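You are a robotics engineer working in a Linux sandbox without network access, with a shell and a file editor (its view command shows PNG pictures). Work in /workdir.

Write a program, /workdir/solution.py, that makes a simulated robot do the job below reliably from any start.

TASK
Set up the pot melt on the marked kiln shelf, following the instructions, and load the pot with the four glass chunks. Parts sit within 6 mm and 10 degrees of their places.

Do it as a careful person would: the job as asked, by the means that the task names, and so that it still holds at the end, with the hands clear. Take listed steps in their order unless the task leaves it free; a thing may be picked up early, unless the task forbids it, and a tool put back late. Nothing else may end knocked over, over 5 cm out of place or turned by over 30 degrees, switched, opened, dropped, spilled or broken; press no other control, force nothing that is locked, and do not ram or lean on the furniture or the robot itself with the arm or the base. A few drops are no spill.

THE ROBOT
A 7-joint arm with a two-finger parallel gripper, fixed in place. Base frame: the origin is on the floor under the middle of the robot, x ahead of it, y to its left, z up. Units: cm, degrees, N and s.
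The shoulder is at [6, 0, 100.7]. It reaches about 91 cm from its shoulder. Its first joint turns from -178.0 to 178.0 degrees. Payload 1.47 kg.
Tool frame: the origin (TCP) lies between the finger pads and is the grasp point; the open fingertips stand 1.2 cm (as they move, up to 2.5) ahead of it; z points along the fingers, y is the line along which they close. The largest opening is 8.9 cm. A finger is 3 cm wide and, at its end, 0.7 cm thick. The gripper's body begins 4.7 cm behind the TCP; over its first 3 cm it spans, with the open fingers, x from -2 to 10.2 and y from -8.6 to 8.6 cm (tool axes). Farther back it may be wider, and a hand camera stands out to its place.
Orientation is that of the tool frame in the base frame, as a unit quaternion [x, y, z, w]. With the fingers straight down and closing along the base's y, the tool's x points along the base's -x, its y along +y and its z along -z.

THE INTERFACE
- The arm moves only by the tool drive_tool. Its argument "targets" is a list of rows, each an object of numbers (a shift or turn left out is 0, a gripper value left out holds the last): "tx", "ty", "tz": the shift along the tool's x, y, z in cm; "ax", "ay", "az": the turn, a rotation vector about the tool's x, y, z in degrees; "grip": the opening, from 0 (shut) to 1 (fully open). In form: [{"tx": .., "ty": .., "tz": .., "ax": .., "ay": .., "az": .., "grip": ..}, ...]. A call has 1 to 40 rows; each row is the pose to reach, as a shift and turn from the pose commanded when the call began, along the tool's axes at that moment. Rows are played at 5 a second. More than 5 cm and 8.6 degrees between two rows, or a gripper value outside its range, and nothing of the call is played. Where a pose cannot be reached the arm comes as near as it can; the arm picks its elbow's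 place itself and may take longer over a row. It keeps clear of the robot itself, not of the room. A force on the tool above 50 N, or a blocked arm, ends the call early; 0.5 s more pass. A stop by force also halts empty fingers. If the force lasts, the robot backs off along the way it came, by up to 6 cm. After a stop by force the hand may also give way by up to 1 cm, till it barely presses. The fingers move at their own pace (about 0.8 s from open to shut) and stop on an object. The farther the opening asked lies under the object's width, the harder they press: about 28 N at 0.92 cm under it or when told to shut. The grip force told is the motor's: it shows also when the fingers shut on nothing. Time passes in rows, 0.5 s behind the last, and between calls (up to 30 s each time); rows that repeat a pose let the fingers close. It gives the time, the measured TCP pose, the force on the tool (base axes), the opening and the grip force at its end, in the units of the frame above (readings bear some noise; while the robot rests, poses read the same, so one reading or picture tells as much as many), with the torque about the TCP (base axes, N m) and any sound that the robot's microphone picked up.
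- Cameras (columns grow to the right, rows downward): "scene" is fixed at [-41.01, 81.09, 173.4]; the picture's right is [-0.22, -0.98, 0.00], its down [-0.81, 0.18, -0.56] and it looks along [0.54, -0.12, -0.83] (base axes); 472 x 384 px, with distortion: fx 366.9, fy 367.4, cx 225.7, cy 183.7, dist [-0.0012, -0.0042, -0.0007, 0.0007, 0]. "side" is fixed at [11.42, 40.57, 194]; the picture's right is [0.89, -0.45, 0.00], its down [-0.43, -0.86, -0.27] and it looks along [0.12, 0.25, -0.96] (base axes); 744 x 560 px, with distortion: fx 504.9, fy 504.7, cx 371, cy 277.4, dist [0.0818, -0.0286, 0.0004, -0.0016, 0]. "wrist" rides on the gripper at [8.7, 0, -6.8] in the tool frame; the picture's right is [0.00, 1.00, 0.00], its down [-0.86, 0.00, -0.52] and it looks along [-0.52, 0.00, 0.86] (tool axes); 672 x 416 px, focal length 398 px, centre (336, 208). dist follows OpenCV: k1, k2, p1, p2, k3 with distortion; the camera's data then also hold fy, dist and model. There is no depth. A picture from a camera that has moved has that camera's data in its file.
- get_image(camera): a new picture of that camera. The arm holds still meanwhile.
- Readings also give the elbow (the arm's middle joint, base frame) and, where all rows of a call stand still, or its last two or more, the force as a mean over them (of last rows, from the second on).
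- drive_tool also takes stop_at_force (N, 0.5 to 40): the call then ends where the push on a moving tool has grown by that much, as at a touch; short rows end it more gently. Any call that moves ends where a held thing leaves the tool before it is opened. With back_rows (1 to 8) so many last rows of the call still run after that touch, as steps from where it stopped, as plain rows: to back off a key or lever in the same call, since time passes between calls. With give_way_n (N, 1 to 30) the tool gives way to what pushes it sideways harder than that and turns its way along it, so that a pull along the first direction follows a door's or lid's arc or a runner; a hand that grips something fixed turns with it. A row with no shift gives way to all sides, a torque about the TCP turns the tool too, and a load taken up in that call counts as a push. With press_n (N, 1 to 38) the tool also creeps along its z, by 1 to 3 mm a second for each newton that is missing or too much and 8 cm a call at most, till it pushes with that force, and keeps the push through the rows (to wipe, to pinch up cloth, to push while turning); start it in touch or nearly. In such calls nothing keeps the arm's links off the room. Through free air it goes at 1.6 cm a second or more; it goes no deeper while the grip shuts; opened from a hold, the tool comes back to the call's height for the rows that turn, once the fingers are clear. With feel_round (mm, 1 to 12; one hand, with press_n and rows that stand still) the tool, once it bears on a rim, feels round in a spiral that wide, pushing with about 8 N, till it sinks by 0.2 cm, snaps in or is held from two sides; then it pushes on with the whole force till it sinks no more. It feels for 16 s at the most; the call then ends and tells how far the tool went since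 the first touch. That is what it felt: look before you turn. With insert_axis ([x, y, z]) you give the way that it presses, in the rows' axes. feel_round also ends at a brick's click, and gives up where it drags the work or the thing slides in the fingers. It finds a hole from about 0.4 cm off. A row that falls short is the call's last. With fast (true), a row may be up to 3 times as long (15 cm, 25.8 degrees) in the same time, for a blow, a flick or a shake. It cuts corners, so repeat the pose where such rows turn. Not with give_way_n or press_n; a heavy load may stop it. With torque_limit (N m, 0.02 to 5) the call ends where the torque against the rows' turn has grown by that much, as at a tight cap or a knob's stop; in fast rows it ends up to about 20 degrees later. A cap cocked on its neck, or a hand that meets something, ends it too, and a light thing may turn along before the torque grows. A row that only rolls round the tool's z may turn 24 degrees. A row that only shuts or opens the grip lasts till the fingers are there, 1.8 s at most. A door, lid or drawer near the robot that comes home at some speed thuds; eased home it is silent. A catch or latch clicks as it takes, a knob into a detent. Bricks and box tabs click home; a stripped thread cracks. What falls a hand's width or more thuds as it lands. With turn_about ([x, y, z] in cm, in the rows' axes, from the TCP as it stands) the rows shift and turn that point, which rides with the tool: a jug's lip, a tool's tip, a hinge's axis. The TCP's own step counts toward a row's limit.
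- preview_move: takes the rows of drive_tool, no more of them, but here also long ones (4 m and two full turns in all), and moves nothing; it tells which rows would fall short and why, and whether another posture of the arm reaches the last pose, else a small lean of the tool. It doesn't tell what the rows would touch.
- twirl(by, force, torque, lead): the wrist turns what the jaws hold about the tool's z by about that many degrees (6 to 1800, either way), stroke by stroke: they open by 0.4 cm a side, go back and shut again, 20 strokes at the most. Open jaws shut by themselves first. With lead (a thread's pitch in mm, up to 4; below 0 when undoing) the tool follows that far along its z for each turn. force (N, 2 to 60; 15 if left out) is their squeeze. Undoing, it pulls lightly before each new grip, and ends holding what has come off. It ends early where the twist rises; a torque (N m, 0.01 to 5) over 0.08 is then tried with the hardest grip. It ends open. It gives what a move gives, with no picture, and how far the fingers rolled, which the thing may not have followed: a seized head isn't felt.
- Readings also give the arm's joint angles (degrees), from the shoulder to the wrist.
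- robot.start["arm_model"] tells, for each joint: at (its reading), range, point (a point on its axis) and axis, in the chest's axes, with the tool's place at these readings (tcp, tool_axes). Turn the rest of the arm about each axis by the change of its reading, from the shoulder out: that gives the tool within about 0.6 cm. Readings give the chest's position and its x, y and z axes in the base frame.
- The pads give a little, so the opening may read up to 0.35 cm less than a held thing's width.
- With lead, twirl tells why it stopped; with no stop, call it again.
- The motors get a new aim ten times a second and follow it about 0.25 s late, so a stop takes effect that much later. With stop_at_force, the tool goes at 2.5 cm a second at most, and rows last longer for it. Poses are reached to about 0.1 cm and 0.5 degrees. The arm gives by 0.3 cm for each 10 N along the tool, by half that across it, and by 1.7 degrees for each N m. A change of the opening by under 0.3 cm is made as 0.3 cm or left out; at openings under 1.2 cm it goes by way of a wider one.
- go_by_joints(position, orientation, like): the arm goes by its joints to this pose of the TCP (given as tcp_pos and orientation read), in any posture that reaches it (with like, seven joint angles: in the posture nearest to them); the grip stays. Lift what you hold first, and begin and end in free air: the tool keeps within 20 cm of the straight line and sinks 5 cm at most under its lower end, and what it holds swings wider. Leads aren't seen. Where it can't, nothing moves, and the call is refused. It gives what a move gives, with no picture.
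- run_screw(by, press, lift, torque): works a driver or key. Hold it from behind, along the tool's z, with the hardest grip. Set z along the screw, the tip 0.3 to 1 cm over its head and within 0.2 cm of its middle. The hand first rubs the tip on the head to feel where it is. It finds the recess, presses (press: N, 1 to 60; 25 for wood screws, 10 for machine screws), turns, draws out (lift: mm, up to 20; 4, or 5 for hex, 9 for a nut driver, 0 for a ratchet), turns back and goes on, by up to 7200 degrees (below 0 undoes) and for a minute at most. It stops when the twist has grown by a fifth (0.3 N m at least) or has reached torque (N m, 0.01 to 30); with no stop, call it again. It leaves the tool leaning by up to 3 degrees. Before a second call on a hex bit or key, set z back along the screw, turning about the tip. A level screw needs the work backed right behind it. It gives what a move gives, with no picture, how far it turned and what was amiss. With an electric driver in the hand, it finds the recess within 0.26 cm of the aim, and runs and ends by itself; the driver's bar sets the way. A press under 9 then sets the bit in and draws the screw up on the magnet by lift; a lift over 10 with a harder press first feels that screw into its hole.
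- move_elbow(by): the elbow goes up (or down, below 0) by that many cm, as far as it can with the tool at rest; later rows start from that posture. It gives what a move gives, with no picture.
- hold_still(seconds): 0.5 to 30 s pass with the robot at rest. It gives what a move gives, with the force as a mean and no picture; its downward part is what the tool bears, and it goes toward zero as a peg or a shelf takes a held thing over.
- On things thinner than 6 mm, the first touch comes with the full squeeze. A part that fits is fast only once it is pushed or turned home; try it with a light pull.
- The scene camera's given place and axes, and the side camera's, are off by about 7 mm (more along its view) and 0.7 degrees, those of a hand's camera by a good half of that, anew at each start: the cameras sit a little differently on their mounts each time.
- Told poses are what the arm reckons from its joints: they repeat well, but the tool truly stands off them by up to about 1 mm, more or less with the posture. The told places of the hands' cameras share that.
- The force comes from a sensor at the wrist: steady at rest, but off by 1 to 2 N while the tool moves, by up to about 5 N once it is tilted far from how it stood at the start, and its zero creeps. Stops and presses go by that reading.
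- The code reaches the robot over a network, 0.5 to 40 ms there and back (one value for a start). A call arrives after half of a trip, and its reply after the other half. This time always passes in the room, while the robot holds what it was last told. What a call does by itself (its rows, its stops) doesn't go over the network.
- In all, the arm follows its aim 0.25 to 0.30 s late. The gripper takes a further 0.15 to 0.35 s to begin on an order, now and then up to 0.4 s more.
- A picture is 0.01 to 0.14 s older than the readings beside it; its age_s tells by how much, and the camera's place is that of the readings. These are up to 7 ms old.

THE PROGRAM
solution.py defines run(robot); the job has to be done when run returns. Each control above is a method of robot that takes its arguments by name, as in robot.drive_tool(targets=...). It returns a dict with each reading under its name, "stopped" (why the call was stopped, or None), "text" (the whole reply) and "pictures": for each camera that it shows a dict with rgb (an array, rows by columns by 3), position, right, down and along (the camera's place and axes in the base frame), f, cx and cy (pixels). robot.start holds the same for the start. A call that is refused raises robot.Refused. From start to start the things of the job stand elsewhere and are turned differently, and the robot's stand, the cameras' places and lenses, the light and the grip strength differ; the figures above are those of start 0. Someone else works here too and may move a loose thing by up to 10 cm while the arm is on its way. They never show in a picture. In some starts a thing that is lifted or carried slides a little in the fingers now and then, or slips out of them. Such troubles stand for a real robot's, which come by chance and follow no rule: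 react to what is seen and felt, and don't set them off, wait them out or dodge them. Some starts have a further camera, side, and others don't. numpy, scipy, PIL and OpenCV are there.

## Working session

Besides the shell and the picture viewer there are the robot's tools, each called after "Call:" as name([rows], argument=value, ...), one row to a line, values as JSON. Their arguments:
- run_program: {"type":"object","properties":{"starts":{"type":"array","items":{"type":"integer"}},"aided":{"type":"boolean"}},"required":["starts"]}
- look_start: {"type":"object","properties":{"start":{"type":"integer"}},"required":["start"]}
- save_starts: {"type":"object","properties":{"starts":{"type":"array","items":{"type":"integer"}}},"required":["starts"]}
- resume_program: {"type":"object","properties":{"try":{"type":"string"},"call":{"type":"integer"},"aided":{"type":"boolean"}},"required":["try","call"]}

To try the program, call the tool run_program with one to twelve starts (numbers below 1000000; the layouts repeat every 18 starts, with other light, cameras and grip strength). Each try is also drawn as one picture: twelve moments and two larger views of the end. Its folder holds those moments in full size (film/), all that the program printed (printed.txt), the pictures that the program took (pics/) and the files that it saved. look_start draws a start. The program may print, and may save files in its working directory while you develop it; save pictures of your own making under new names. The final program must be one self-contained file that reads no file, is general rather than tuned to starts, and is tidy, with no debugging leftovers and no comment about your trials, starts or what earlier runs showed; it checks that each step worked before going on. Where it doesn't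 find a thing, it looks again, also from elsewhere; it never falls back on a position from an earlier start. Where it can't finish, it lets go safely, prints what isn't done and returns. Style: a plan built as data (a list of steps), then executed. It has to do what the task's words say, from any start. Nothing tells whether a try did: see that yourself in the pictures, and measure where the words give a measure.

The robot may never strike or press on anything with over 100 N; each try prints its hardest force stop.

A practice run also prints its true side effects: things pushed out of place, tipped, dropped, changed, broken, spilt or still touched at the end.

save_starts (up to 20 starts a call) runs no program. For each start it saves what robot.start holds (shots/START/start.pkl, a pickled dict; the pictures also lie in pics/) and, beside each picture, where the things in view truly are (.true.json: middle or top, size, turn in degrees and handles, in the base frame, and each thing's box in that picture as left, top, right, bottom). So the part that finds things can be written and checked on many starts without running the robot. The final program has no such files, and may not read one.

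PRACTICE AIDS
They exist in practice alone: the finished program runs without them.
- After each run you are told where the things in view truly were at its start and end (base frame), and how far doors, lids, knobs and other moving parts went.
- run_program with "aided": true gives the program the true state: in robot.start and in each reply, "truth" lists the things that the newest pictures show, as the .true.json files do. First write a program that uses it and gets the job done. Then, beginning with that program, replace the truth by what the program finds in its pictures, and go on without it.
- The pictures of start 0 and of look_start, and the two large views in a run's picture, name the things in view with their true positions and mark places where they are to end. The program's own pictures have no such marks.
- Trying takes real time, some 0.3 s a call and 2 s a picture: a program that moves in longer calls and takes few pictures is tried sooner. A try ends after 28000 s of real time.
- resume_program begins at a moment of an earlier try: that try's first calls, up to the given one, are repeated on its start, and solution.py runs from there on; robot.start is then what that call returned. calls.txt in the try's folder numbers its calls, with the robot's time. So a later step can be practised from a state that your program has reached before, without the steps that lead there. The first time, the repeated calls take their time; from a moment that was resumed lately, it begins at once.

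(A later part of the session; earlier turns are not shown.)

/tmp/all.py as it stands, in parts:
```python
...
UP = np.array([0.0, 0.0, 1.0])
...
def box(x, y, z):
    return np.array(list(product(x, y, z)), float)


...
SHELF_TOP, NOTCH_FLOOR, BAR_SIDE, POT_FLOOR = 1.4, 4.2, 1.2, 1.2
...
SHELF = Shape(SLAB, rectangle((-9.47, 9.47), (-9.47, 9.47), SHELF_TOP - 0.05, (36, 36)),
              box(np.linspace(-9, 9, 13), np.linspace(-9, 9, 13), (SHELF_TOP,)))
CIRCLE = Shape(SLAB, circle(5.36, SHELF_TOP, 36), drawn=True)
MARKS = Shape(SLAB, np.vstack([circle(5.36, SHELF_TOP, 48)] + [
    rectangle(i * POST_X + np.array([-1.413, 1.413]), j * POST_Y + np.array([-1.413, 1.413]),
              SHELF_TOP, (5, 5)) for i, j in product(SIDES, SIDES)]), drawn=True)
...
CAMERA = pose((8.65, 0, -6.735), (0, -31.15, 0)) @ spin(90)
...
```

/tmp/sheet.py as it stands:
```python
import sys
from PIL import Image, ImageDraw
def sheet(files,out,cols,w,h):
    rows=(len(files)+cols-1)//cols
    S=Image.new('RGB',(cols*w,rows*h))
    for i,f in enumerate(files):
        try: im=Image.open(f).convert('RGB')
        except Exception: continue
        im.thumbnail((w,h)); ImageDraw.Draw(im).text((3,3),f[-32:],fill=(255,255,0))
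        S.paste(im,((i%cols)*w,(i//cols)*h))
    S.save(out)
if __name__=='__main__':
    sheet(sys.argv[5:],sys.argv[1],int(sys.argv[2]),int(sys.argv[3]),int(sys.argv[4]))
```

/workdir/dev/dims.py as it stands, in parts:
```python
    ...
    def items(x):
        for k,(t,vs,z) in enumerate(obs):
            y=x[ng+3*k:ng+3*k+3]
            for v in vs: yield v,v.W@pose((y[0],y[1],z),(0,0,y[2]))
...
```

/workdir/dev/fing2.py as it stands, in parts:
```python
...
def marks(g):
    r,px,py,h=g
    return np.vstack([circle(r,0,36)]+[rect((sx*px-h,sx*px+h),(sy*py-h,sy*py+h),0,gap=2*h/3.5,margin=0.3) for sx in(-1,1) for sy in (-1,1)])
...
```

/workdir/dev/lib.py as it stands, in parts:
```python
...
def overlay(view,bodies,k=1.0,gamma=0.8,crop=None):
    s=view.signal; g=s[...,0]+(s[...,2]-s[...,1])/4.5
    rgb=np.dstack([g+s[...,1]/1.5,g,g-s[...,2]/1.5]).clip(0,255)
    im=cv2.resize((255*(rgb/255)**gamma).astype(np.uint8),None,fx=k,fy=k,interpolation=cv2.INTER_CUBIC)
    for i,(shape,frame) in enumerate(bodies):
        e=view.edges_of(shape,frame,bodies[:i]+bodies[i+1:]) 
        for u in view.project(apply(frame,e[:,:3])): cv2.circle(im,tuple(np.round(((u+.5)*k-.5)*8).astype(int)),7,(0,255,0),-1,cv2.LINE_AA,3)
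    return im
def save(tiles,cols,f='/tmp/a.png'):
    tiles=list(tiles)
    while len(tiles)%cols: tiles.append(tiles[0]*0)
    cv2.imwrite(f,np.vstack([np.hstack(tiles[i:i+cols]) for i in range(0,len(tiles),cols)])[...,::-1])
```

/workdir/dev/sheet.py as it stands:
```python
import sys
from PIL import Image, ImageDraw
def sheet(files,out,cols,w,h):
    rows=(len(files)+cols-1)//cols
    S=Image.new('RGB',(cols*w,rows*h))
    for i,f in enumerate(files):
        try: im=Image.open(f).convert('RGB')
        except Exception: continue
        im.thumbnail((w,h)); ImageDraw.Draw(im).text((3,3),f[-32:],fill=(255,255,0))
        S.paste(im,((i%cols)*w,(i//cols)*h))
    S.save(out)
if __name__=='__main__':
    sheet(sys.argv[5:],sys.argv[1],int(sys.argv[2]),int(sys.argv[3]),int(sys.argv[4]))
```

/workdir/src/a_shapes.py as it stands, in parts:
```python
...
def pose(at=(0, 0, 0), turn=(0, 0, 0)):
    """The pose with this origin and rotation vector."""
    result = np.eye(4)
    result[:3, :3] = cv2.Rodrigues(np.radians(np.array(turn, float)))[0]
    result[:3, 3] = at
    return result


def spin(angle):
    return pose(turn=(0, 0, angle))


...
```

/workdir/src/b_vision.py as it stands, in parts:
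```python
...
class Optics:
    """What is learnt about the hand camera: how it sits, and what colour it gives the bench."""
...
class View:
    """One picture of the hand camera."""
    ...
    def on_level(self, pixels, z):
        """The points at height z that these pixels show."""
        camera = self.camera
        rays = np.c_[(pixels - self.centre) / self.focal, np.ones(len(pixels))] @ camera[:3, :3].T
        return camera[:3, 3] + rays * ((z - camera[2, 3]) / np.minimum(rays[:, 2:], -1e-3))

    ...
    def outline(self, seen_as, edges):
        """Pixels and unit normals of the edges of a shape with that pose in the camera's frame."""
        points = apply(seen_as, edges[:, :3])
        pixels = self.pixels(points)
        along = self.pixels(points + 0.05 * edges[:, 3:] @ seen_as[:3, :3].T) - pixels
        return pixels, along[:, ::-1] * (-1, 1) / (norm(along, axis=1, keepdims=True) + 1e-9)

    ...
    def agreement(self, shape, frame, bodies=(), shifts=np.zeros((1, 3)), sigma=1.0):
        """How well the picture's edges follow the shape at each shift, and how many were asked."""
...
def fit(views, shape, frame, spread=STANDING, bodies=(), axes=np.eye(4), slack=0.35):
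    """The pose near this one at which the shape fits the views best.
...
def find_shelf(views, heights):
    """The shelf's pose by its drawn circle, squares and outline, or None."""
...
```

```bash
cd /workdir && cat src/b_vision.py dev/lib.py dev/t_find.py
```

```text
# ---------------------------------------------------------------------------------------------
# Pictures
# ---------------------------------------------------------------------------------------------

def sample(image, pixels):
    flat = np.asarray(pixels, np.float32).reshape(len(pixels), -1, 2)
    values = cv2.remap(image, flat, None, cv2.INTER_LINEAR, borderMode=cv2.BORDER_CONSTANT)
    return values.reshape(np.shape(pixels)[:-1] + image.shape[2:])


def blur(image, sigma):
    return cv2.GaussianBlur(image, (0, 0), sigma)


def within(values, bounds, soft):
    return np.clip(np.minimum(values - bounds[0], bounds[1] - values) / soft + 0.5, 0, 1)


class Optics:
    """What is learnt about the hand camera: how it sits, and what colour it gives the bench."""

    def __init__(self):
        self.mount = np.eye(4)
        self.bench_colour = np.zeros(2, np.float32)


class View:
    """One picture of the hand camera."""

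    def __init__(self, picture, opening, optics):
        self.optics, self.opening = optics, opening
        self.focal, self.centre = picture["f"], np.array([picture["cx"], picture["cy"]]) - 0.5
        axes = np.c_[picture["right"], picture["down"], picture["along"]]
        self.told = pose(picture["position"], Rotation.from_matrix(axes).as_rotvec(degrees=True))
        self.tool = self.told @ inv(CAMERA)
        rgb = np.asarray(picture["rgb"], np.float32)[..., :3]
        self.size = np.array(rgb.shape[1::-1])
        red, green, blue = cv2.split(blur(rgb, 0.7))
        self.signal = np.dstack([(red + green + blue) / 3, 1.5 * (red - green), 1.5 * (green - blue)])
        self.colour = -np.diff(np.log(blur(rgb, 1.4) + 10), axis=2)
        self._fields, self._tints = {}, {}

    @property
    def camera(self):
        return self.told @ self.optics.mount

    def pixels(self, seen):
        """Where points that are given in the camera's frame lie in the picture."""
        return seen[..., :2] / np.maximum(seen[..., 2:], 0.5) * self.focal + self.centre

    def project(self, points):
        return self.pixels(apply(inv(self.camera), points))

    def on_level(self, pixels, z):
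        """The points at height z that these pixels show."""
        camera = self.camera
        rays = np.c_[(pixels - self.centre) / self.focal, np.ones(len(pixels))] @ camera[:3, :3].T
        return camera[:3, 3] + rays * ((z - camera[2, 3]) / np.minimum(rays[:, 2:], -1e-3))

    def scale(self, point):
        """Pixels to a cm at that point."""
        return self.focal / norm(point - self.camera[:3, 3])

    def framed(self, pixels):
        return ((pixels > 4) & (pixels < self.size - 5)).all(-1)

    def shows(self, points, bodies=()):
        """Which points lie in the picture, hidden neither by the fingers nor by those bodies."""
        shown = self.framed(self.project(points))
        for shape, frame in [(fingers(self.opening), self.tool), *bodies]:
            if shown.any():
                local = inv(frame)
                swell = 0.1 if frame is self.tool else -0.04
                shown[shown] = ~shape.hides(apply(local, self.camera[:3, 3]),
                                            apply(local, points[shown]), swell)
        return shown

    def edges_of(self, shape, frame, bodies=()):
        return shape.edges[self.shows(apply(frame, shape.edges[:, :3]), [(shape, frame), *bodies])]

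    def outline(self, seen_as, edges):
        """Pixels and unit normals of the edges of a shape with that pose in the camera's frame."""
        points = apply(seen_as, edges[:, :3])
        pixels = self.pixels(points)
        along = self.pixels(points + 0.05 * edges[:, 3:] @ seen_as[:3, :3].T) - pixels
        return pixels, along[:, ::-1] * (-1, 1) / (norm(along, axis=1, keepdims=True) + 1e-9)

    def field(self, sigma):
        """The direction of the picture's edges as cosine and sine of the doubled angle."""
        if sigma not in self._fields:
            light = blur(self.signal[..., 0], 2)[..., None] + 20
            dx, dy = (cv2.Sobel(self.signal, cv2.CV_32F, *d, scale=1 / 8) / light for d in ((1, 0), (0, 1)))
            xx, yy, xy = (blur(p.sum(2), sigma) for p in (dx * dx, dy * dy, dx * dy))
            self._fields[sigma] = np.dstack([xx - yy, 2 * xy]) / (xx + yy + 0.0005 / sigma)[..., None]
        return self._fields[sigma]

    def tint(self, kind):
        """How well each pixel's colour fits that kind of part, from 0 to 1."""
        if kind.name not in self._tints:
            red, yellow = cv2.split(self.colour - self.optics.bench_colour)
            fit = within(red, kind.redness, 0.05) * within(yellow - red, kind.sallowness, 0.025)
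            if kind.shape is RING:
                light = blur(self.signal[..., 0], 1) + 10
                around = cv2.morphologyEx(light, cv2.MORPH_CLOSE, np.ones((61, 61), np.uint8))
                fit *= within(light / around, (-1, 0.75), 0.2)
            self._tints[kind.name] = fit.astype(np.float32)
        return self._tints[kind.name]

    def agreement(self, shape, frame, bodies=(), shifts=np.zeros((1, 3)), sigma=1.0):
        """How well the picture's edges follow the shape at each shift, and how many were asked."""
        edges = self.edges_of(shape, frame, bodies)
        if len(edges) < 8:
            return np.zeros(len(shifts)), 0
        nx, ny = self.outline(inv(self.camera) @ frame, edges)[1].T
        found = sample(self.field(sigma), self.project(apply(frame, edges[:, :3]) + shifts[:, None]))
        return (found[..., 0] * (nx * nx - ny * ny) + found[..., 1] * 2 * nx * ny).mean(1), len(edges)

    def coloured(self, kind, frame, bodies=(), shifts=np.zeros((1, 3))):
        """The share of the part that shows its colour at each shift, and the share that is in view."""
        points = apply(frame, kind.shape.inside)
        shown = self.shows(points, bodies)
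        if not shown.any():
            return np.zeros(len(shifts)), 0.0
        return sample(self.tint(kind), self.project(points[shown] + shifts[:, None])).mean(1), shown.mean()

    def match(self, seen_as, edges, reach, drawn):
        """The nearest clear edge (or drawn line) across each edge sample: pixel, normal, weight."""
        pixels, normals = self.outline(seen_as, edges)
        steps = np.arange(-reach - 2.5, reach + 2.6, 0.5)
        across = pixels[:, None] + steps[:, None] * normals[:, None]
        along = normals[:, None, ::-1] * (-1, 1)
        profile = sum(sample(self.signal, across + k * along) for k in (-1.5, 0, 1.5)) / 3
        light = profile[..., 0]
        if drawn:
            strength = (light[:, 8:] + light[:, :-8]) / 2 - light[:, 4:-4]
            strength -= 0.15 * np.abs(light[:, 8:] - light[:, :-8])
        else:
            strength = norm(profile[:, 5:-3] - profile[:, 3:-5], axis=2)
        strength /= light.mean(1, keepdims=True) + 20
        before, here, after, steps = strength[:, :-2], strength[:, 1:-1], strength[:, 2:], steps[5:-5]
        peaks = np.where((here > before) & (here >= after), np.maximum(here, 0), 0)
        best = np.arange(len(edges)), np.argmax(np.sqrt(peaks) * np.exp(-(steps / reach) ** 2), axis=1)
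        bend = np.minimum(before[best] - 2 * here[best] + after[best], -1e-9)
        offset = steps[best[1]] + 0.25 * np.clip((before[best] - after[best]) / bend, -1, 1)
        weight = np.clip((peaks[best] - 0.015) / 0.05, 0, 1)
        weight *= self.framed(across[:, 4]) & self.framed(across[:, -5])
        return pixels + offset[:, None] * normals, normals, weight


# ---------------------------------------------------------------------------------------------
# Fitting and finding
# ---------------------------------------------------------------------------------------------

def adjust(sights, poses, spread, reaches):
    """Finds the numbers x, about 0 by that spread, for which the edges lie best on the pictures.

    A sight is (view, edges, drawn), and poses(x) gives each one's pose in its camera's frame.
    """
    x, firmness = np.zeros(len(spread)), np.diag(1 / np.square(spread))
    for reach in reaches:
        matches = [view.match(seen_as, edges, reach, drawn) if len(edges) else None
                   for (view, edges, drawn), seen_as in zip(sights, poses(x))]
        if not any(matches):
            break

        def misses(values):
            return np.concatenate([((view.pixels(apply(seen_as, edges[:, :3])) - m[0]) * m[1]).sum(1)
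                                   for (view, edges, _), seen_as, m in zip(sights, poses(values), matches) if m])

        trust, miss = np.concatenate([m[2] for m in matches if m]), misses(x)
        slopes = np.array([(misses(x + 1e-3 * unit) - miss) / 1e-3 for unit in np.eye(len(x))]).T
        change = np.zeros(len(x))
        for _ in range(6):
            weighted = slopes.T * trust / (1 + ((miss + slopes @ change) / (0.3 * reach)) ** 2)
            change = -np.linalg.solve(weighted @ slopes + firmness, weighted @ miss + firmness @ x)
        x = x + change
    return x


STANDING = (1.0, 1.0, 0.002, 0.01, 0.01, 10.0)
LOOSE = (1.0, 1.0, 1.0, 10.0, 10.0, 10.0)


def fit(views, shape, frame, spread=STANDING, bodies=(), axes=np.eye(4), slack=0.35):
    """The pose near this one at which the shape fits the views best.

    The spread tells how free it is to shift along and to turn about the given axes, and the
    slack how far off its edges may lie to begin with.
    """
    pivot = axes.copy()
    pivot[:3, 3] = apply(frame, shape.middle)
    local, cameras = inv(pivot) @ frame, [inv(view.camera) @ pivot for view in views]
    sights = [(view, view.edges_of(shape, frame, bodies), shape.drawn) for view in views]
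    reach = max(3.0, slack * max(view.scale(pivot[:3, 3]) for view in views))
    last = 4.0 if shape is CHUNK else 2.0
    x = adjust(sights, lambda x: [camera @ pose(x[:3], x[3:]) @ local for camera in cameras],
               spread, np.round(np.geomspace(max(reach, last), last, 4) * 2) / 2)
    return pivot @ pose(x[:3], x[3:]) @ local


def judge(view, kind, frame, bodies=()):
    """How well the view bears out such a part there, from 0 to 1; None if it shows too little."""
    colour, shown = view.coloured(kind, frame, bodies)
    coarse = kind.shape is CHUNK and view.scale(frame[:3, 3]) > 14
    edges, asked = view.agreement(kind.shape, frame, bodies, sigma=2.5 if coarse else 1.0)
    if shown < 0.4 or not asked:
        return None
    return float(max(edges[0], 0) * min(1.0, colour[0] / 0.7))


def rate(views, kind, frame, bodies=()):
    """The mean judgement of the views that show the place, and their number."""
    scores = [s for s in (judge(view, kind, frame, bodies) for view in views) if s is not None]
    return (float(np.mean(scores)) if scores else 0.0), len(scores)


def turns_of(kind):
    step = 3 if kind.shape is BAR else 10
    return [spin(a) for a in np.arange(0, kind.period or step, step)]


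def sweep(view, kind, middles, turns, bodies=(), keep=6):
    """Tries a part in these turns with its middle at these points, and gives the best poses."""
    shape, tried = kind.shape, []
    cells = np.unique(np.floor(middles[:, :2] / 6), axis=0, return_inverse=True)[1].ravel()
    for cell in np.unique(cells):
        points = middles[cells == cell]
        centre = points.mean(0)
        near = [b for b in bodies if norm(apply(b[1], b[0].middle) - centre) < b[0].radius + shape.radius + 8]
        sigma = 2.0 if view.scale(centre) < 16 else 3.5
        for turn in turns:
            frame = shifted(turn, centre - apply(turn, shape.middle))
            colour, shown = view.coloured(kind, frame, near, points - centre)
            likely = np.flatnonzero(colour > 0.4)
            if shown >= 0.3 and len(likely):
                edges = view.agreement(shape, frame, near, points[likely] - centre, sigma)[0]
                scores = edges * np.minimum(colour[likely] + 0.2, 1)
                best = np.argmax(scores)
                tried.append((scores[best], shifted(frame, points[likely[best]] - centre)))
    chosen = []
    for score, frame in sorted(tried, key=lambda t: -t[0]):
        if score < 0.15 or len(chosen) == keep:
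            break
        if all(norm(apply(frame, shape.middle) - apply(f, shape.middle)) > 0.9
               or norm(turn_of(inv(f) @ frame)) > 25 for f in chosen):
            chosen.append(frame)
    return chosen


def likely_middles(view, kind, z, centre=None, radius=np.inf):
    """Points at height z where the middle of such a part may be, judging by colour."""
    if centre is None:
        centre = view.on_level(view.centre[None], z)[0]
    span, step = min(radius, 45), 0.4 if view.scale(centre) < 16 else 0.25
    offsets = np.arange(-span, span + 0.01, step)
    points = box(centre[0] + offsets, centre[1] + offsets, (z,))
    points = points[norm(points[:, :2] - centre[:2], axis=1) <= radius]
    pixels = view.project(points)
    points, pixels = points[view.framed(pixels)], pixels[view.framed(pixels)]
    if kind.shape is RING or not len(points):
        return points
    tint = blur(view.tint(kind), 12 if kind.shape is POT else 1.5)
    return points[sample(tint, pixels) > 0.5]


def clashes(a, b, depth=0.35):
    """Whether two bodies would have to pass through each other."""
    if norm(apply(a[1], a[0].middle) - apply(b[1], b[0].middle)) > a[0].radius + b[0].radius:
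        return False
    if a[0] is b[0] and norm(apply(a[1], a[0].middle) - apply(b[1], b[0].middle)) < 1.0:
        return True
    return any(p[0].distance(apply(inv(p[1]) @ q[1], q[0].cloud)).min() < -depth for p, q in ((a, b), (b, a)))


def find_shelf(views, heights):
    """The shelf's pose by its drawn circle, squares and outline, or None."""
    found = []
    for view in views:
        pixels = box(np.arange(20, view.size[0] - 20, 3), np.arange(20, view.size[1] - 20, 3), (0,))[:, :2]
        circles = []
        for z in heights:
            points = view.on_level(pixels, z + SHELF_TOP) - SHELF_TOP * UP
            centre = view.on_level(view.centre[None] * (1, 0.7), z)[0]
            scores = view.agreement(CIRCLE, pose(centre), shifts=points - centre, sigma=2.0)[0]
            circles += [(scores[i], points[i]) for i in np.argsort(-scores)[:3]]
        for _, point in sorted(circles, key=lambda c: -c[0])[:8]:
            frame = fit([view], CIRCLE, pose(point), (1, 1, 3, 0.01, 0.01, 0.01))
            frame = max((frame @ spin(a) for a in range(0, 180, 3)),
                        key=lambda f: view.agreement(MARKS, f, sigma=2.0)[0][0])
            frame = fit([view], MARKS, frame, (1, 1, 3, 0.01, 0.01, 10))
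            (marks, asked), (outline, _) = view.agreement(MARKS, frame), view.agreement(SHELF, frame, sigma=2.0)
            if asked > 0.7 * len(MARKS.edges):
                found.append((marks[0] + 0.5 * outline[0], frame))
    score, frame = max(found, key=lambda f: f[0], default=(0, None))
    return frame if score > 0.8 else None


def calibrate(views, shelf, optics):
    """Finds the camera's true mount from the shelf's marks and the fingers; gives the shelf's pose."""
    sights = [(view, view.edges_of(MARKS, shelf), True) for view in views]
    sights += [(view, hand(view.opening).edges, False) for view in views]
    for reaches in ((22, 16, 10, 6), (6, 4, 3, 2)):
        def state(x):
            return shelf @ pose(x[:3], (0, 0, x[3])), optics.mount @ pose(x[4:7], x[7:])

        def poses(x):
            frame, mount = state(x)
            return [inv(view.told @ mount) @ frame for view in views] + [inv(CAMERA @ mount)] * len(views)

        shelf, optics.mount = state(adjust(sights, poses, [2, 2, 2, 3] + [0.5] * 3 + [0.5] * 3, reaches))
    return shelf


def learn_bench_colour(views, shelf, optics):
    around = apply(shelf, np.vstack([rectangle((-h, h), (-h, h), 0, (40, 40))[:, :3] for h in (11.5, 13)]))
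    optics.bench_colour = np.median(np.vstack([
        sample(view.colour, view.project(around))[view.shows(around)] for view in views]), axis=0)
import sys, pickle, glob, time
src=''.join(open(f).read() for f in sorted(glob.glob('/workdir/src/*.py')))
exec(compile(src,'/tmp/all.py','exec')); open('/tmp/all.py','w').write(src)
np.set_printoptions(suppress=True,linewidth=200,precision=3)
def kind_of(name):
    for k in KINDS:
        if k.split()[0] in name.split() and ('chunk' in k)==('chunk' in name): return KINDS[k]
def overlay(view,bodies,k=1.0,gamma=0.8,crop=None):
    s=view.signal; g=s[...,0]+(s[...,2]-s[...,1])/4.5
    rgb=np.dstack([g+s[...,1]/1.5,g,g-s[...,2]/1.5]).clip(0,255)
    im=cv2.resize((255*(rgb/255)**gamma).astype(np.uint8),None,fx=k,fy=k,interpolation=cv2.INTER_CUBIC)
    for i,(shape,frame) in enumerate(bodies):
        e=view.edges_of(shape,frame,bodies[:i]+bodies[i+1:]) 
        for u in view.project(apply(frame,e[:,:3])): cv2.circle(im,tuple(np.round(((u+.5)*k-.5)*8).astype(int)),7,(0,255,0),-1,cv2.LINE_AA,3)
    return im
def save(tiles,cols,f='/tmp/a.png'):
    tiles=list(tiles)
    while len(tiles)%cols: tiles.append(tiles[0]*0)
    cv2.imwrite(f,np.vstack([np.hstack(tiles[i:i+cols]) for i in range(0,len(tiles),cols)])[...,::-1])
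from lib import *
for i in [0,1,2,3,5]:
    d=pickle.load(open(f'/workdir/runs/005_start{i}/data.pkl','rb'))
    op=Optics(); V=[View(e['pic'],e['state']['opening'],op) for e in d['log']]
    t0=time.time(); sh=find_shelf(V[1:2],np.arange(60,78,2.5)); t1=time.time()
    print(i,'shelf',sh[:3,3],bearing(sh[:,0]).round(2),'%.1fs'%(t1-t0))
    sh=calibrate([V[3],V[4],V[5],V[7],V[8]],sh,op); learn_bench_colour(V[:8],sh,op)
    print('  ',sh[:3,3],bearing(sh[:,0]).round(2),op.mount[:3,3],turn_of(op.mount),op.bench_colour,'%.1fs'%(time.time()-t1))
    z=sh[2,3]
    for kind in KINDS.values():
        t0=time.time(); T=[t for t in d['T'] if kind_of(t['name']) is kind]; res=[]
        for v in V[:3]:
            m=likely_middles(v,kind,z+kind.shape.middle[2])
            for f in (sweep(v,kind,m,turns_of(kind),keep=3*kind.count+2) if len(m) else []):
                f=fit([v],kind.shape,f); f=fit(V[:3],kind.shape,f); res.append((*rate(V[:3],kind,f),f))
        res.sort(key=lambda r:-r[0]); out=[]; ch=[]
        for s,n,f in res:
            if any(clashes((kind.shape,f),(kind.shape,g)) for g in ch): continue
            ch.append(f); t=min(T,key=lambda t:norm(f[:2,3]-t['centre'][:2]))
            out.append('%.2f/%d e%.2f a%.0f'%(s,n,norm(f[:2,3]-t['centre'][:2]),wrap(bearing(f[:,0])-t['yaw'],kind.period or 1e-3)))
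        print('   %-13s %.1fs '%(kind.name,time.time()-t0),' | '.join(out[:kind.count+2]))
```

View /workdir/start0/pics/000_scene.png

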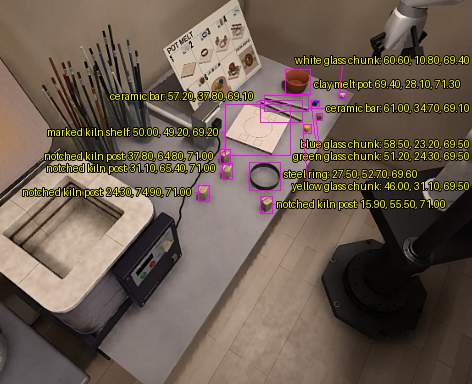

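```bash
cd /workdir/dev && cat > dbg1.py <<'EOF'
from lib import *
print(CAMERA)
M=pickle.load(open('mounts3.pkl','rb'))
tiles=[]
for i in [0,1]:
    d=pickle.load(open(f'/workdir/runs/005_start{i}/data.pkl','rb'))
    op=Optics(); V=[View(e['pic'],e['state']['opening'],op) for e in d['log'][:4]]
    m=M[i]; sh=pose((m[0],m[1],m[2]-1.4),(0,0,m[3]))
    print(V[1].tool, d['log'][1]['state'])
    for v in V[1:3]:
        print([v.agreement(s,sh,sigma=sg) for s in (CIRCLE,MARKS,SHELF) for sg in (1.0,2.0)])
        tiles.append(overlay(v,[(MARKS,sh),(SHELF,sh)]))
save(tiles,2)
EOF
python3 dbg1.py
```

```text
[[ 0.    -0.856 -0.517  8.65 ]
 [ 1.     0.     0.     0.   ]
 [ 0.    -0.517  0.856 -6.735]
 [ 0.     0.     0.     1.   ]]
[[  0.692   0.644   0.325  45.672]
 [  0.583  -0.765   0.273  38.342]
 [  0.425   0.001  -0.905 102.409]
 [  0.      0.      0.      1.   ]] {'tcp_pos': [45.72, 38.33, 102.42], 'orientation': [0.917, 0.335, 0.205, -0.075], 'opening': 8.88, 'joint angles': [59.1, -2.9, -14.4, 119.8, -4.2, 37.9, 7.1]}
[(array([0.773]), 36), (array([0.818]), 36), (array([0.766]), 128), (array([0.785]), 128), (array([0.914]), 141), (array([0.936]), 141)]
[(array([0.636]), 36), (array([0.802]), 36), (array([0.64]), 108), (array([0.758]), 108), (array([0.809]), 102), (array([0.927]), 102)]
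[[  0.695   0.643   0.322  45.646]
 [  0.581  -0.766   0.276  38.204]
 [  0.424  -0.005  -0.906 102.394]
 [  0.      0.      0.      1.   ]] {'tcp_pos': [45.66, 38.24, 102.38], 'orientation': [0.918, 0.333, 0.204, -0.076], 'opening': 8.87, 'joint angles': [41.1, -3.0, 3.3, 120.1, -2.4, 37.9, 6.1]}
[(array([0.717]), 36), (array([0.849]), 36), (array([0.683]), 128), (array([0.781]), 128), (array([0.783]), 144), (array([0.898]), 144)]
[(array([0.446]), 36), (array([0.748]), 36), (array([0.387]), 128), (array([0.635]), 128), (array([0.554]), 144), (array([0.771]), 144)]
```

View /tmp/a.png

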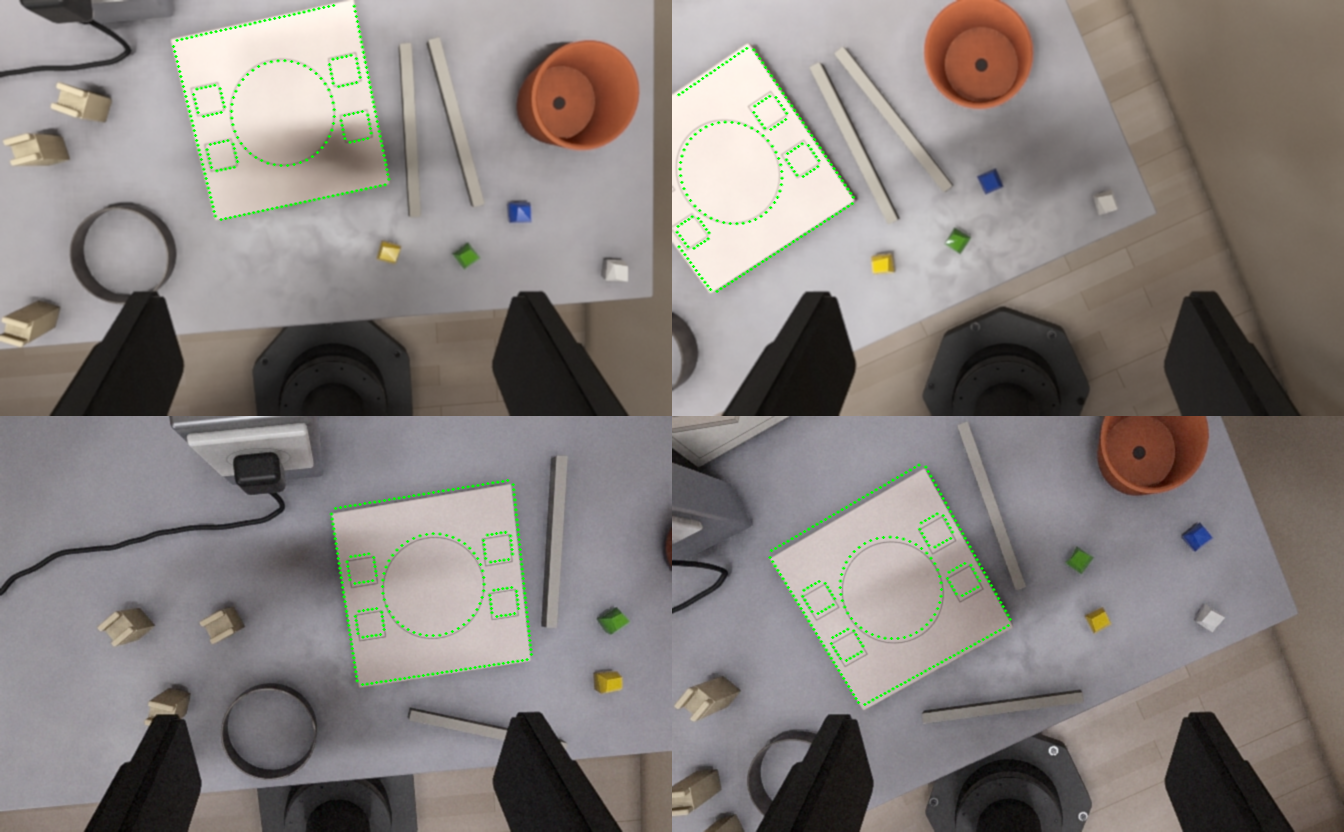

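```bash
cd /workdir/dev && cat > dbg1.py <<'EOF'
from lib import *
M=pickle.load(open('mounts3.pkl','rb'))
for i in [0,1]:
    d=pickle.load(open(f'/workdir/runs/005_start{i}/data.pkl','rb'))
    op=Optics(); V=[View(e['pic'],e['state']['opening'],op) for e in d['log'][:4]]
    view=V[1]; print(M[i][:4])
    pixels = box(np.arange(20, view.size[0] - 20, 3), np.arange(20, view.size[1] - 20, 3), (0,))[:, :2]
    circles = []
    for z in np.arange(60,78,2.5):
        points = view.on_level(pixels, z + SHELF_TOP) - SHELF_TOP * UP
        centre = view.on_level(view.centre[None] * (1, 0.7), z)[0]
        scores = view.agreement(CIRCLE, pose(centre), shifts=points - centre, sigma=2.0)[0]
        circles += [(scores[i], points[i]) for i in np.argsort(-scores)[:3]]
    for c in sorted(circles,key=lambda c:-c[0])[:12]: print(c)
EOF
python3 dbg1.py
```

```text
[ 50.062  49.243  69.939 -37.878]
(np.float64(0.9761286578299827), array([70.898, 27.018, 70.   ]))
(np.float64(0.9745573937206754), array([71.092, 26.789, 70.   ]))
(np.float64(0.9717403615872784), array([70.686, 26.815, 70.   ]))
(np.float64(0.9654136554669902), array([72.212, 26.128, 67.5  ]))
(np.float64(0.9567706240836219), array([72.417, 25.884, 67.5  ]))
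(np.float64(0.9406248553385801), array([69.584, 27.909, 72.5  ]))
(np.float64(0.9378719466540346), array([71.986, 25.911, 67.5  ]))
(np.float64(0.9226150076606948), array([24.727, 54.642, 62.5  ]))
(np.float64(0.920834105645063), array([69.385, 27.718, 72.5  ]))
(np.float64(0.9161004748892311), array([69.403, 28.125, 72.5  ]))
(np.float64(0.9157542603506591), array([23.446, 55.32 , 60.   ]))
(np.float64(0.9129602423300197), array([26.234, 53.695, 65.   ]))
[ 55.669  33.403  69.897 -41.078]
(np.float64(0.9172393965313432), array([31.497, 36.329, 67.5  ]))
(np.float64(0.9003228411625227), array([31.279, 36.588, 67.5  ]))
(np.float64(0.9002788496502201), array([31.224, 36.108, 67.5  ]))
(np.float64(0.8936969850743508), array([30.457, 36.038, 65.   ]))
(np.float64(0.8895253869520025), array([31.263, 36.23 , 65.   ]))
(np.float64(0.8844347391106713), array([30.226, 36.312, 65.   ]))
(np.float64(0.8762643777600908), array([32.537, 36.62 , 70.   ]))
(np.float64(0.8739920642134167), array([30.267, 35.949, 62.5  ]))
(np.float64(0.8734043153858186), array([29.964, 35.704, 62.5  ]))
(np.float64(0.8681849398795568), array([29.721, 35.992, 62.5  ]))
(np.float64(0.8625179767574366), array([32.793, 36.828, 70.   ]))
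(np.float64(0.8385200242259001), array([28.697, 35.714, 60.   ]))
```

```bash
cd /workdir && python3 - <<'EOF'
import re
s=open('src/b_vision.py').read()
a=s.index('def find_shelf'); b=s.index('def calibrate')
s=s[:a]+'''def find_shelf(view, heights):
    """The shelf's pose by its drawn circle, squares and outline, or None."""
    pixels = box(np.arange(20, view.size[0] - 20, 3), np.arange(20, view.size[1] - 20, 3), (0,))[:, :2]
    centres = [view.on_level(view.centre[None] * (1, 0.7), z)[0] for z in heights]
    points = np.array([view.on_level(pixels, z + SHELF_TOP) - SHELF_TOP * UP for z in heights])
    roundness = np.array([view.agreement(CIRCLE, pose(c), shifts=p - c, sigma=2.0)[0]
                          for c, p in zip(centres, points)])
    found = []
    for _ in range(8):
        level, best = np.unravel_index(np.argmax(roundness), roundness.shape)
        roundness[:, norm(pixels - pixels[best], axis=1) < 20] = 0
        frame = fit([view], CIRCLE, pose(points[level, best]), (1, 1, 3, 0.01, 0.01, 0.01))
        frame = max((frame @ spin(a) for a in range(0, 180, 3)),
                    key=lambda f: sum(view.agreement(s, f, sigma=2.0)[0][0] for s in (MARKS, SHELF)))
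        frame = fit([view], MARKS, frame, (1, 1, 3, 0.01, 0.01, 10))
        (marks, asked), (outline, _) = view.agreement(MARKS, frame), view.agreement(SHELF, frame, sigma=2.0)
        if asked > 0.7 * len(MARKS.edges):
            found.append((min(marks[0], outline[0]), frame))
    score, frame = max(found, key=lambda f: f[0], default=(0, None))
    find_shelf.scores = sorted(round(f[0], 2) for f in found)
    return frame if score > 0.5 else None


'''+s[b:]
open('src/b_vision.py','w').write(s)
s=open('dev/t_find.py').read()
s=s.replace("find_shelf(V[1:2],","find_shelf(V[1],").replace("'%.1fs'%(t1-t0))","'%.1fs'%(t1-t0),np.array(find_shelf.scores))")
open('dev/t_find.py','w').write(s)
EOF
cd dev && python3 t_find.py
```

```text
0 shelf [50.094 49.281 68.941] 141.97 1.2s [0.05 0.05 0.06 0.12 0.17 0.78]
   [50.071 49.244 68.569] 142.1 [-0.11  -0.055  0.332] [-0.069  0.24  -0.026] [ 0.029 -0.013] 0.1s
   pot           0.3s  0.93/2 e0.15 a-0 | 0.29/2 e1.92 a-0 | 0.14/2 e2.51 a0
   ring          0.6s  0.87/2 e0.08 a-0 | 0.46/1 e20.23 a0 | 0.28/1 e21.45 a-0
   post          0.7s  0.79/1 e0.16 a0 | 0.79/2 e0.10 a-0 | 0.78/2 e0.11 a1 | 0.78/2 e0.18 a0 | 0.25/2 e2.45 a-13
   bar           11.3s  0.89/3 e0.10 a-1 | 0.88/3 e0.08 a-0 | 0.73/3 e1.71 a-1 | 0.70/3 e2.06 a-1
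   yellow chunk  0.2s  0.75/3 e0.06 a-4
   green chunk   0.3s  0.75/3 e0.04 a1
   blue chunk    0.2s  0.79/2 e0.09 a1
   white chunk   2.1s  0.59/2 e0.35 a-12 | 0.37/2 e47.14 a14 | 0.31/3 e36.89 a16
1 shelf [55.481 33.094 68.104] 139.18 1.0s [0.01 0.04 0.05 0.06 0.09 0.15 0.88]
   [55.661 33.4   68.514] 138.89 [-0.384 -0.32  -0.332] [0.068 0.286 0.28 ] [ 0.024 -0.059] 0.1s
   pot           0.2s  0.93/1 e0.03 a-0 | 0.15/1 e2.44 a0
   ring          0.8s  0.90/2 e0.06 a0 | 0.45/1 e14.49 a0 | 0.43/1 e23.63 a0
   post          1.1s  0.78/3 e0.02 a-0 | 0.78/1 e0.01 a1 | 0.75/2 e0.06 a-0 | 0.70/2 e0.08 a0 | 0.15/3 e3.06 a32
   bar           8.6s  0.89/2 e0.06 a0 | 0.86/2 e0.08 a0 | 0.73/2 e2.17 a0 | 0.65/2 e1.69 a0
   yellow chunk  0.2s  0.81/2 e0.03 a1
   green chunk   0.2s  0.79/2 e0.06 a1
   blue chunk    0.1s  0.78/1 e0.04 a1
   white chunk   2.1s  0.60/1 e0.17 a-4 | 0.30/3 e39.32 a-30 | 0.25/3 e42.17 a-27
2 shelf [46.61  48.257 68.294] 119.69 1.0s [0.02 0.08 0.73]
   [46.613 48.107 68.48 ] 119.61 [ 0.24   0.451 -0.057] [ 0.454 -0.167  0.057] [0.11 0.01] 0.1s
   pot           0.3s  0.93/2 e0.09 a-0 | 0.22/2 e1.95 a-0 | 0.16/2 e2.65 a-0
   ring          0.6s  0.94/1 e0.03 a-0 | 0.61/1 e70.44 a0 | 0.52/1 e45.21 a0
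   post          0.7s  0.78/2 e0.08 a1 | 0.78/2 e0.07 a-0 | 0.73/2 e0.05 a1 | 0.71/2 e0.07 a1
   bar           12.9s  0.89/3 e0.11 a0 | 0.87/2 e0.12 a0 | 0.69/3 e4.06 a0 | 0.67/3 e2.90 a0
   yellow chunk  0.2s  0.76/2 e0.04 a-2
   green chunk   0.2s  0.79/2 e0.12 a-3
   blue chunk    0.2s  0.80/3 e0.08 a-0
   white chunk   2.0s  0.65/2 e0.17 a-5 | 0.40/1 e49.73 a8 | 0.28/1 e51.60 a13
3 shelf [52.342 50.2   68.081] 138.29 1.0s [-0.01  0.1   0.11  0.81]
   [52.518 50.057 68.513] 137.85 [ 0.068  0.075 -0.466] [0.035 0.05  0.452] [ 0.047 -0.005] 0.1s
   pot           0.1s  0.92/1 e0.07 a0 | 0.23/1 e2.54 a0
   ring          0.8s  0.87/2 e0.07 a-0 | 0.42/1 e24.02 a0 | 0.40/2 e1.33 a0
   post          0.8s  0.80/2 e0.05 a1 | 0.80/2 e0.06 a0 | 0.79/1 e0.04 a1 | 0.77/1 e0.10 a1 | 0.10/2 e2.68 a85
   bar           14.4s  0.86/3 e0.05 a-0 | 0.85/3 e0.07 a-0 | 0.71/3 e1.11 a-0 | 0.63/3 e4.90 a-0
   yellow chunk  0.1s  0.78/2 e0.09 a-3
   green chunk   0.2s  0.78/2 e0.10 a0
   blue chunk    0.2s  0.78/2 e0.05 a1
   white chunk   2.2s  0.69/2 e0.02 a-2 | 0.27/1 e54.36 a33 | 0.26/1 e56.28 a21
5 shelf [50.469 46.536 68.514] 133.99 1.1s [0.03 0.09 0.18 0.22 0.23 0.24 0.91]
   [50.411 46.301 68.448] 133.99 [0.231 0.438 0.128] [ 0.33  -0.074 -0.003] [0.04  0.003] 0.1s
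   pot           0.3s  0.88/2 e0.15 a0 | 0.39/2 e1.11 a0 | 0.25/2 e2.17 a-0
   ring          0.6s  0.87/2 e0.14 a0 | 0.29/1 e42.66 a0 | 0.28/1 e42.72 a0
   post          0.7s  0.82/1 e0.10 a2 | 0.81/2 e0.17 a-1 | 0.80/1 e0.18 a-0 | 0.78/2 e0.21 a-0 | 0.11/2 e2.79 a4
   bar           10.3s  0.91/3 e0.16 a0 | 0.87/2 e0.14 a0 | 0.73/3 e1.84 a0 | 0.70/3 e1.62 a0
   yellow chunk  0.2s  0.81/2 e0.20 a-1
   green chunk   0.2s  0.81/3 e0.16 a-3
   blue chunk    0.2s  0.79/2 e0.22 a2
   white chunk   1.8s  0.70/2 e0.17 a-2 | 0.42/1 e29.33 a-12 | 0.37/1 e53.25 a-1
```

```bash
cd /workdir && ls shots/0 shots/0/pics && python3 - <<'EOF'
import json,glob,pickle,numpy as np
T={}
for f in glob.glob('shots/0/**/*.true.json',recursive=True):
    d=json.load(open(f)); d=d if isinstance(d,list) else d.get('things',d)
    for t in d: T[(t['name'],tuple(t.get('centre',t.get('top'))))]=t
for t in T.values(): print({k:v for k,v in t.items() if k not in('box',)})
s=pickle.load(open('shots/0/start.pkl','rb')); print(s.keys()); print(s['arm_model'])
d=pickle.load(open('runs/005_start0/data.pkl','rb'))
for e in d['log'][:10]: print(e['tag'],e['state']['tcp_pos'],e['state']['joint angles'],np.round(e['pic']['position'],1))
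print(d['log'][1]['pic']['right'],d['log'][1]['pic']['position'])
EOF
cat dev/base.py
```

```text
shots/0:
pics
start.pkl

shots/0/pics:
000_scene.json
000_scene.png
000_scene.true.json
000_side.json
000_side.png
000_side.true.json
000_wrist.json
000_wrist.png
000_wrist.true.json
{'name': 'marked kiln shelf', 'centre': [50.0, 49.2, 69.2], 'size': [19.0, 19.0, 1.4], 'yaw': -38.0, 'tilt': 0, 'foot_top_z': [68.5, 69.9]}
{'name': 'steel ring', 'centre': [27.5, 52.7, 69.6], 'size': [10.5, 10.5, 2.2], 'yaw': -41.0, 'tilt': 0, 'foot_top_z': [68.5, 70.7]}
{'name': 'notched kiln post', 'centre': [31.1, 65.4, 71.0], 'size': [2.6, 2.6, 5.0], 'yaw': -35.0, 'tilt': 0, 'foot_top_z': [68.5, 73.5]}
{'name': 'notched kiln post', 'centre': [15.9, 55.5, 71.0], 'size': [2.6, 2.6, 5.0], 'yaw': -67.0, 'tilt': 0, 'foot_top_z': [68.5, 73.5]}
{'name': 'notched kiln post', 'centre': [37.8, 64.8, 71.0], 'size': [2.6, 2.6, 5.0], 'yaw': -69.0, 'tilt': 0, 'foot_top_z': [68.5, 73.5]}
{'name': 'notched kiln post', 'centre': [24.3, 74.9, 71.0], 'size': [2.6, 2.6, 5.0], 'yaw': -34.0, 'tilt': 0, 'foot_top_z': [68.5, 73.5]}
{'name': 'ceramic bar', 'centre': [57.2, 37.8, 69.1], 'size': [18.0, 1.2, 1.2], 'yaw': 45.0, 'tilt': 0, 'foot_top_z': [68.5, 69.7]}
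{'name': 'ceramic bar', 'centre': [61.0, 34.7, 69.1], 'size': [18.0, 1.2, 1.2], 'yaw': 58.0, 'tilt': 0, 'foot_top_z': [68.5, 69.7]}
{'name': 'clay melt pot', 'centre': [69.4, 28.1, 71.3], 'size': [10.0, 9.8, 5.7], 'yaw': -47.0, 'tilt': 0, 'foot_top_z': [68.5, 74.2]}
{'name': 'blue glass chunk', 'centre': [58.5, 23.2, 69.5], 'size': [2.3, 2.2, 2.0], 'yaw': -47.0, 'tilt': 0, 'foot_top_z': [68.5, 70.5]}
{'name': 'white glass chunk', 'centre': [60.6, 10.8, 69.4], 'size': [2.2, 2.3, 1.9], 'yaw': -52.0, 'tilt': 0, 'foot_top_z': [68.5, 70.4]}
{'name': 'green glass chunk', 'centre': [51.2, 24.3, 69.5], 'size': [2.2, 2.2, 2.1], 'yaw': -12.0, 'tilt': 0, 'foot_top_z': [68.5, 70.6]}
{'name': 'yellow glass chunk', 'centre': [46.0, 31.1, 69.5], 'size': [2.2, 2.2, 1.9], 'yaw': 27.0, 'tilt': 0, 'foot_top_z': [68.5, 70.4]}
dict_keys(['stopped', 'text', 'time_s', 'tcp_pos', 'orientation', 'ft_force', 'ft_torque', 'opening', 'grasp_force', 'joint angles', 'elbow', 'chest position', 'chest axes', 'pictures', 'arm_model'])
{'at': [75.09, -31.27, -43.25, 126.31, -21.12, 78.31, -139.1], 'range': [[-175.0, 175.0], [-116.0, 118.0], [-175.0, 175.0], [-3.0, 181.0], [-175.0, 175.0], [-95.0, 178.0], [-175.0, 175.0]], 'point': [[6.0, 0.0, 0.0], [6.0, 0.0, 0.0], [2.09, -14.7, 25.04], [6.4, -12.46, 27.03], [34.75, 8.27, 27.2], [34.75, 8.27, 27.2], [40.5, 13.26, 17.51]], 'axis': [[0.0, 0.0, 1.0], [-0.9663, 0.2573, 0.0], [-0.1335, -0.5016, 0.8547], [-0.5532, 0.7533, 0.3557], [0.7417, 0.6398, -0.2014], [-0.6527, 0.7576, 0.0029], [-0.0009, 0.003, -1.0]], 'slides': [False, False, False, False, False, False, False], 'tcp': [40.48, 13.3, 2.53], 'tool_axes': [[-1.0, 0.0027, 0.001], [0.0027, 1.0, 0.003], [-0.0009, 0.003, -1.0]]}
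survey [29.78, 51.69, 102.39] [71.4, 0.5, -5.4, 116.1, -4.4, 38.6, 9.1] [ 32.2  56.  112.2]
survey [45.72, 38.33, 102.42] [59.1, -2.9, -14.4, 119.8, -4.2, 37.9, 7.1] [ 49.5  41.6 112.2]
survey [56.06, 20.33, 102.41] [46.3, -5.4, -23.3, 122.3, -5.5, 37.7, 6.4] [ 60.7  22.  112.2]
shelf [48.62, 47.72, 87.89] [54.7, 24.2, -6.6, 110.0, 2.4, 21.3, 2.4] [52.1 51.3 97.6]
shelf [53.77, 45.44, 86.17] [58.8, 46.0, -23.8, 70.8, 18.4, 66.8, 79.2] [59.9 39.4 92.9]
shelf [47.85, 44.38, 86.17] [76.4, 39.2, -39.1, 88.5, 26.9, 61.8, 145.6] [44.2 36.5 92.9]
shelf [49.73, 49.51, 87.98] [72.9, 49.9, -30.5, 65.5, 3.3, 71.3, 95.6] [53.8 45.4 97.2]
shelf [53.76, 52.85, 86.17] [49.1, 62.9, -3.7, 37.5, 3.4, 79.5, 2.0] [59.8 59.  93. ]
shelf [46.38, 52.89, 86.17] [46.2, 45.4, 10.1, 69.0, -7.9, 66.1, -78.4] [40.2 59.  92.9]
shelf [43.34, 47.97, 88.71] [36.4, 32.2, 20.1, 88.2, -12.0, 61.7, -130.4] [34.8 46.5 95.4]
[ 6.442e-01 -7.649e-01  7.000e-04] [ 49.47  41.55 112.18]
import numpy as np, pickle
from scipy.spatial.transform import Rotation as Rot

def down(yaw, tilt=0.0):
    c, s = np.cos(np.radians(yaw)), np.sin(np.radians(yaw))
    R = np.array([[c, s, 0], [s, -c, 0], [0, 0, -1.0]])
    return R @ Rot.from_euler('y', tilt, degrees=True).as_matrix()

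class Arm:
    def __init__(s, robot):
        s.r = robot; s.last = robot.start
        s.p = np.array(s.last['tcp_pos'], float); s.R = Rot.from_quat(s.last['orientation']).as_matrix()
        s.n = 0
    def move(s, p, R, grip=None, step=4.0, hold=1, **kw):
        p = np.array(p, float)
        d = s.R.T @ (p - s.p); w = Rot.from_matrix(s.R.T @ R).as_rotvec(degrees=True)
        n = int(max(1, np.ceil(np.linalg.norm(d) / step), np.ceil(np.linalg.norm(w) / 8)))
        rows = []
        for f in list(np.arange(1, n + 1) / n) + [1.0] * hold:
            r = dict(zip(('tx', 'ty', 'tz', 'ax', 'ay', 'az'), map(float, np.r_[d * f, w * f])))
            if grip is not None: r['grip'] = grip
            rows.append(r)
        s.last = s.r.drive_tool(targets=rows, **kw)
        s.p, s.R = p, R
        if s.last['stopped']:
            s.p = np.array(s.last['tcp_pos'], float); s.R = Rot.from_quat(s.last['orientation']).as_matrix()
        print('move', np.round(p, 2), '->', s.last['tcp_pos'], 'rot err %.2f' % np.degrees(Rot.from_matrix(R.T @ Rot.from_quat(s.last['orientation']).as_matrix()).magnitude()), s.last['joint angles'], s.last['stopped'], s.last['time_s'], list(s.last.get('pictures', {})))
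        return s.last
    def snap(s, name, cam='wrist'):
        r = s.r.get_image(camera=cam)
        pickle.dump(dict(r), open(f'{name}.pkl', 'wb'))
        return r
    def look(s, target, dist, yaw, tilt):
        R = down(yaw, tilt)
        along = R @ np.array([-0.516, 0, 0.8566])
        cam = np.array(target) - along * dist
        return s.move(cam - R @ np.array([8.7, 0, -6.8]), R)
```

```bash
cd /workdir && python3 - <<'EOF'
import json,glob,pickle,numpy as np,cv2
ims=[]
for i in range(18):
    T={}
    for f in glob.glob(f'shots/{i}/pics/*.true.json'):
        d=json.load(open(f)); d=d if isinstance(d,list) else d.get('things',d)
        for t in d: T[(t['name'],tuple(t['centre']))]=t
    ex=[t for t in T.values() if not any(k in t['name'] for k in('shelf','ring','post','bar','pot','chunk')) or 'card' in t['name']]
    print(i,len(T),[(t['name'],t['centre'],t['size']) for t in ex])
    pickle.dump(list(T.values()),open(f'shots/{i}/T.pkl','wb'))
EOF
python3 dev/sheet.py /tmp/a.png 3 620 466 $(ls shots/*/pics/000_side.png | head -9); ls shots/*/pics/000_side.png
```

```text
0 13 []
shots/0/pics/000_side.png
shots/1/pics/000_side.png
shots/10/pics/000_side.png
shots/11/pics/000_side.png
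shots/12/pics/000_side.png
shots/13/pics/000_side.png
shots/14/pics/000_side.png
shots/15/pics/000_side.png
shots/16/pics/000_side.png
shots/17/pics/000_side.png
shots/2/pics/000_side.png
shots/3/pics/000_side.png
shots/4/pics/000_side.png
shots/5/pics/000_side.png
shots/6/pics/000_side.png
shots/7/pics/000_side.png
shots/8/pics/000_side.png
shots/9/pics/000_side.pngTraceback (most recent call last):
  File "<stdin>", line 9, in <module>
KeyError: 'size'
```

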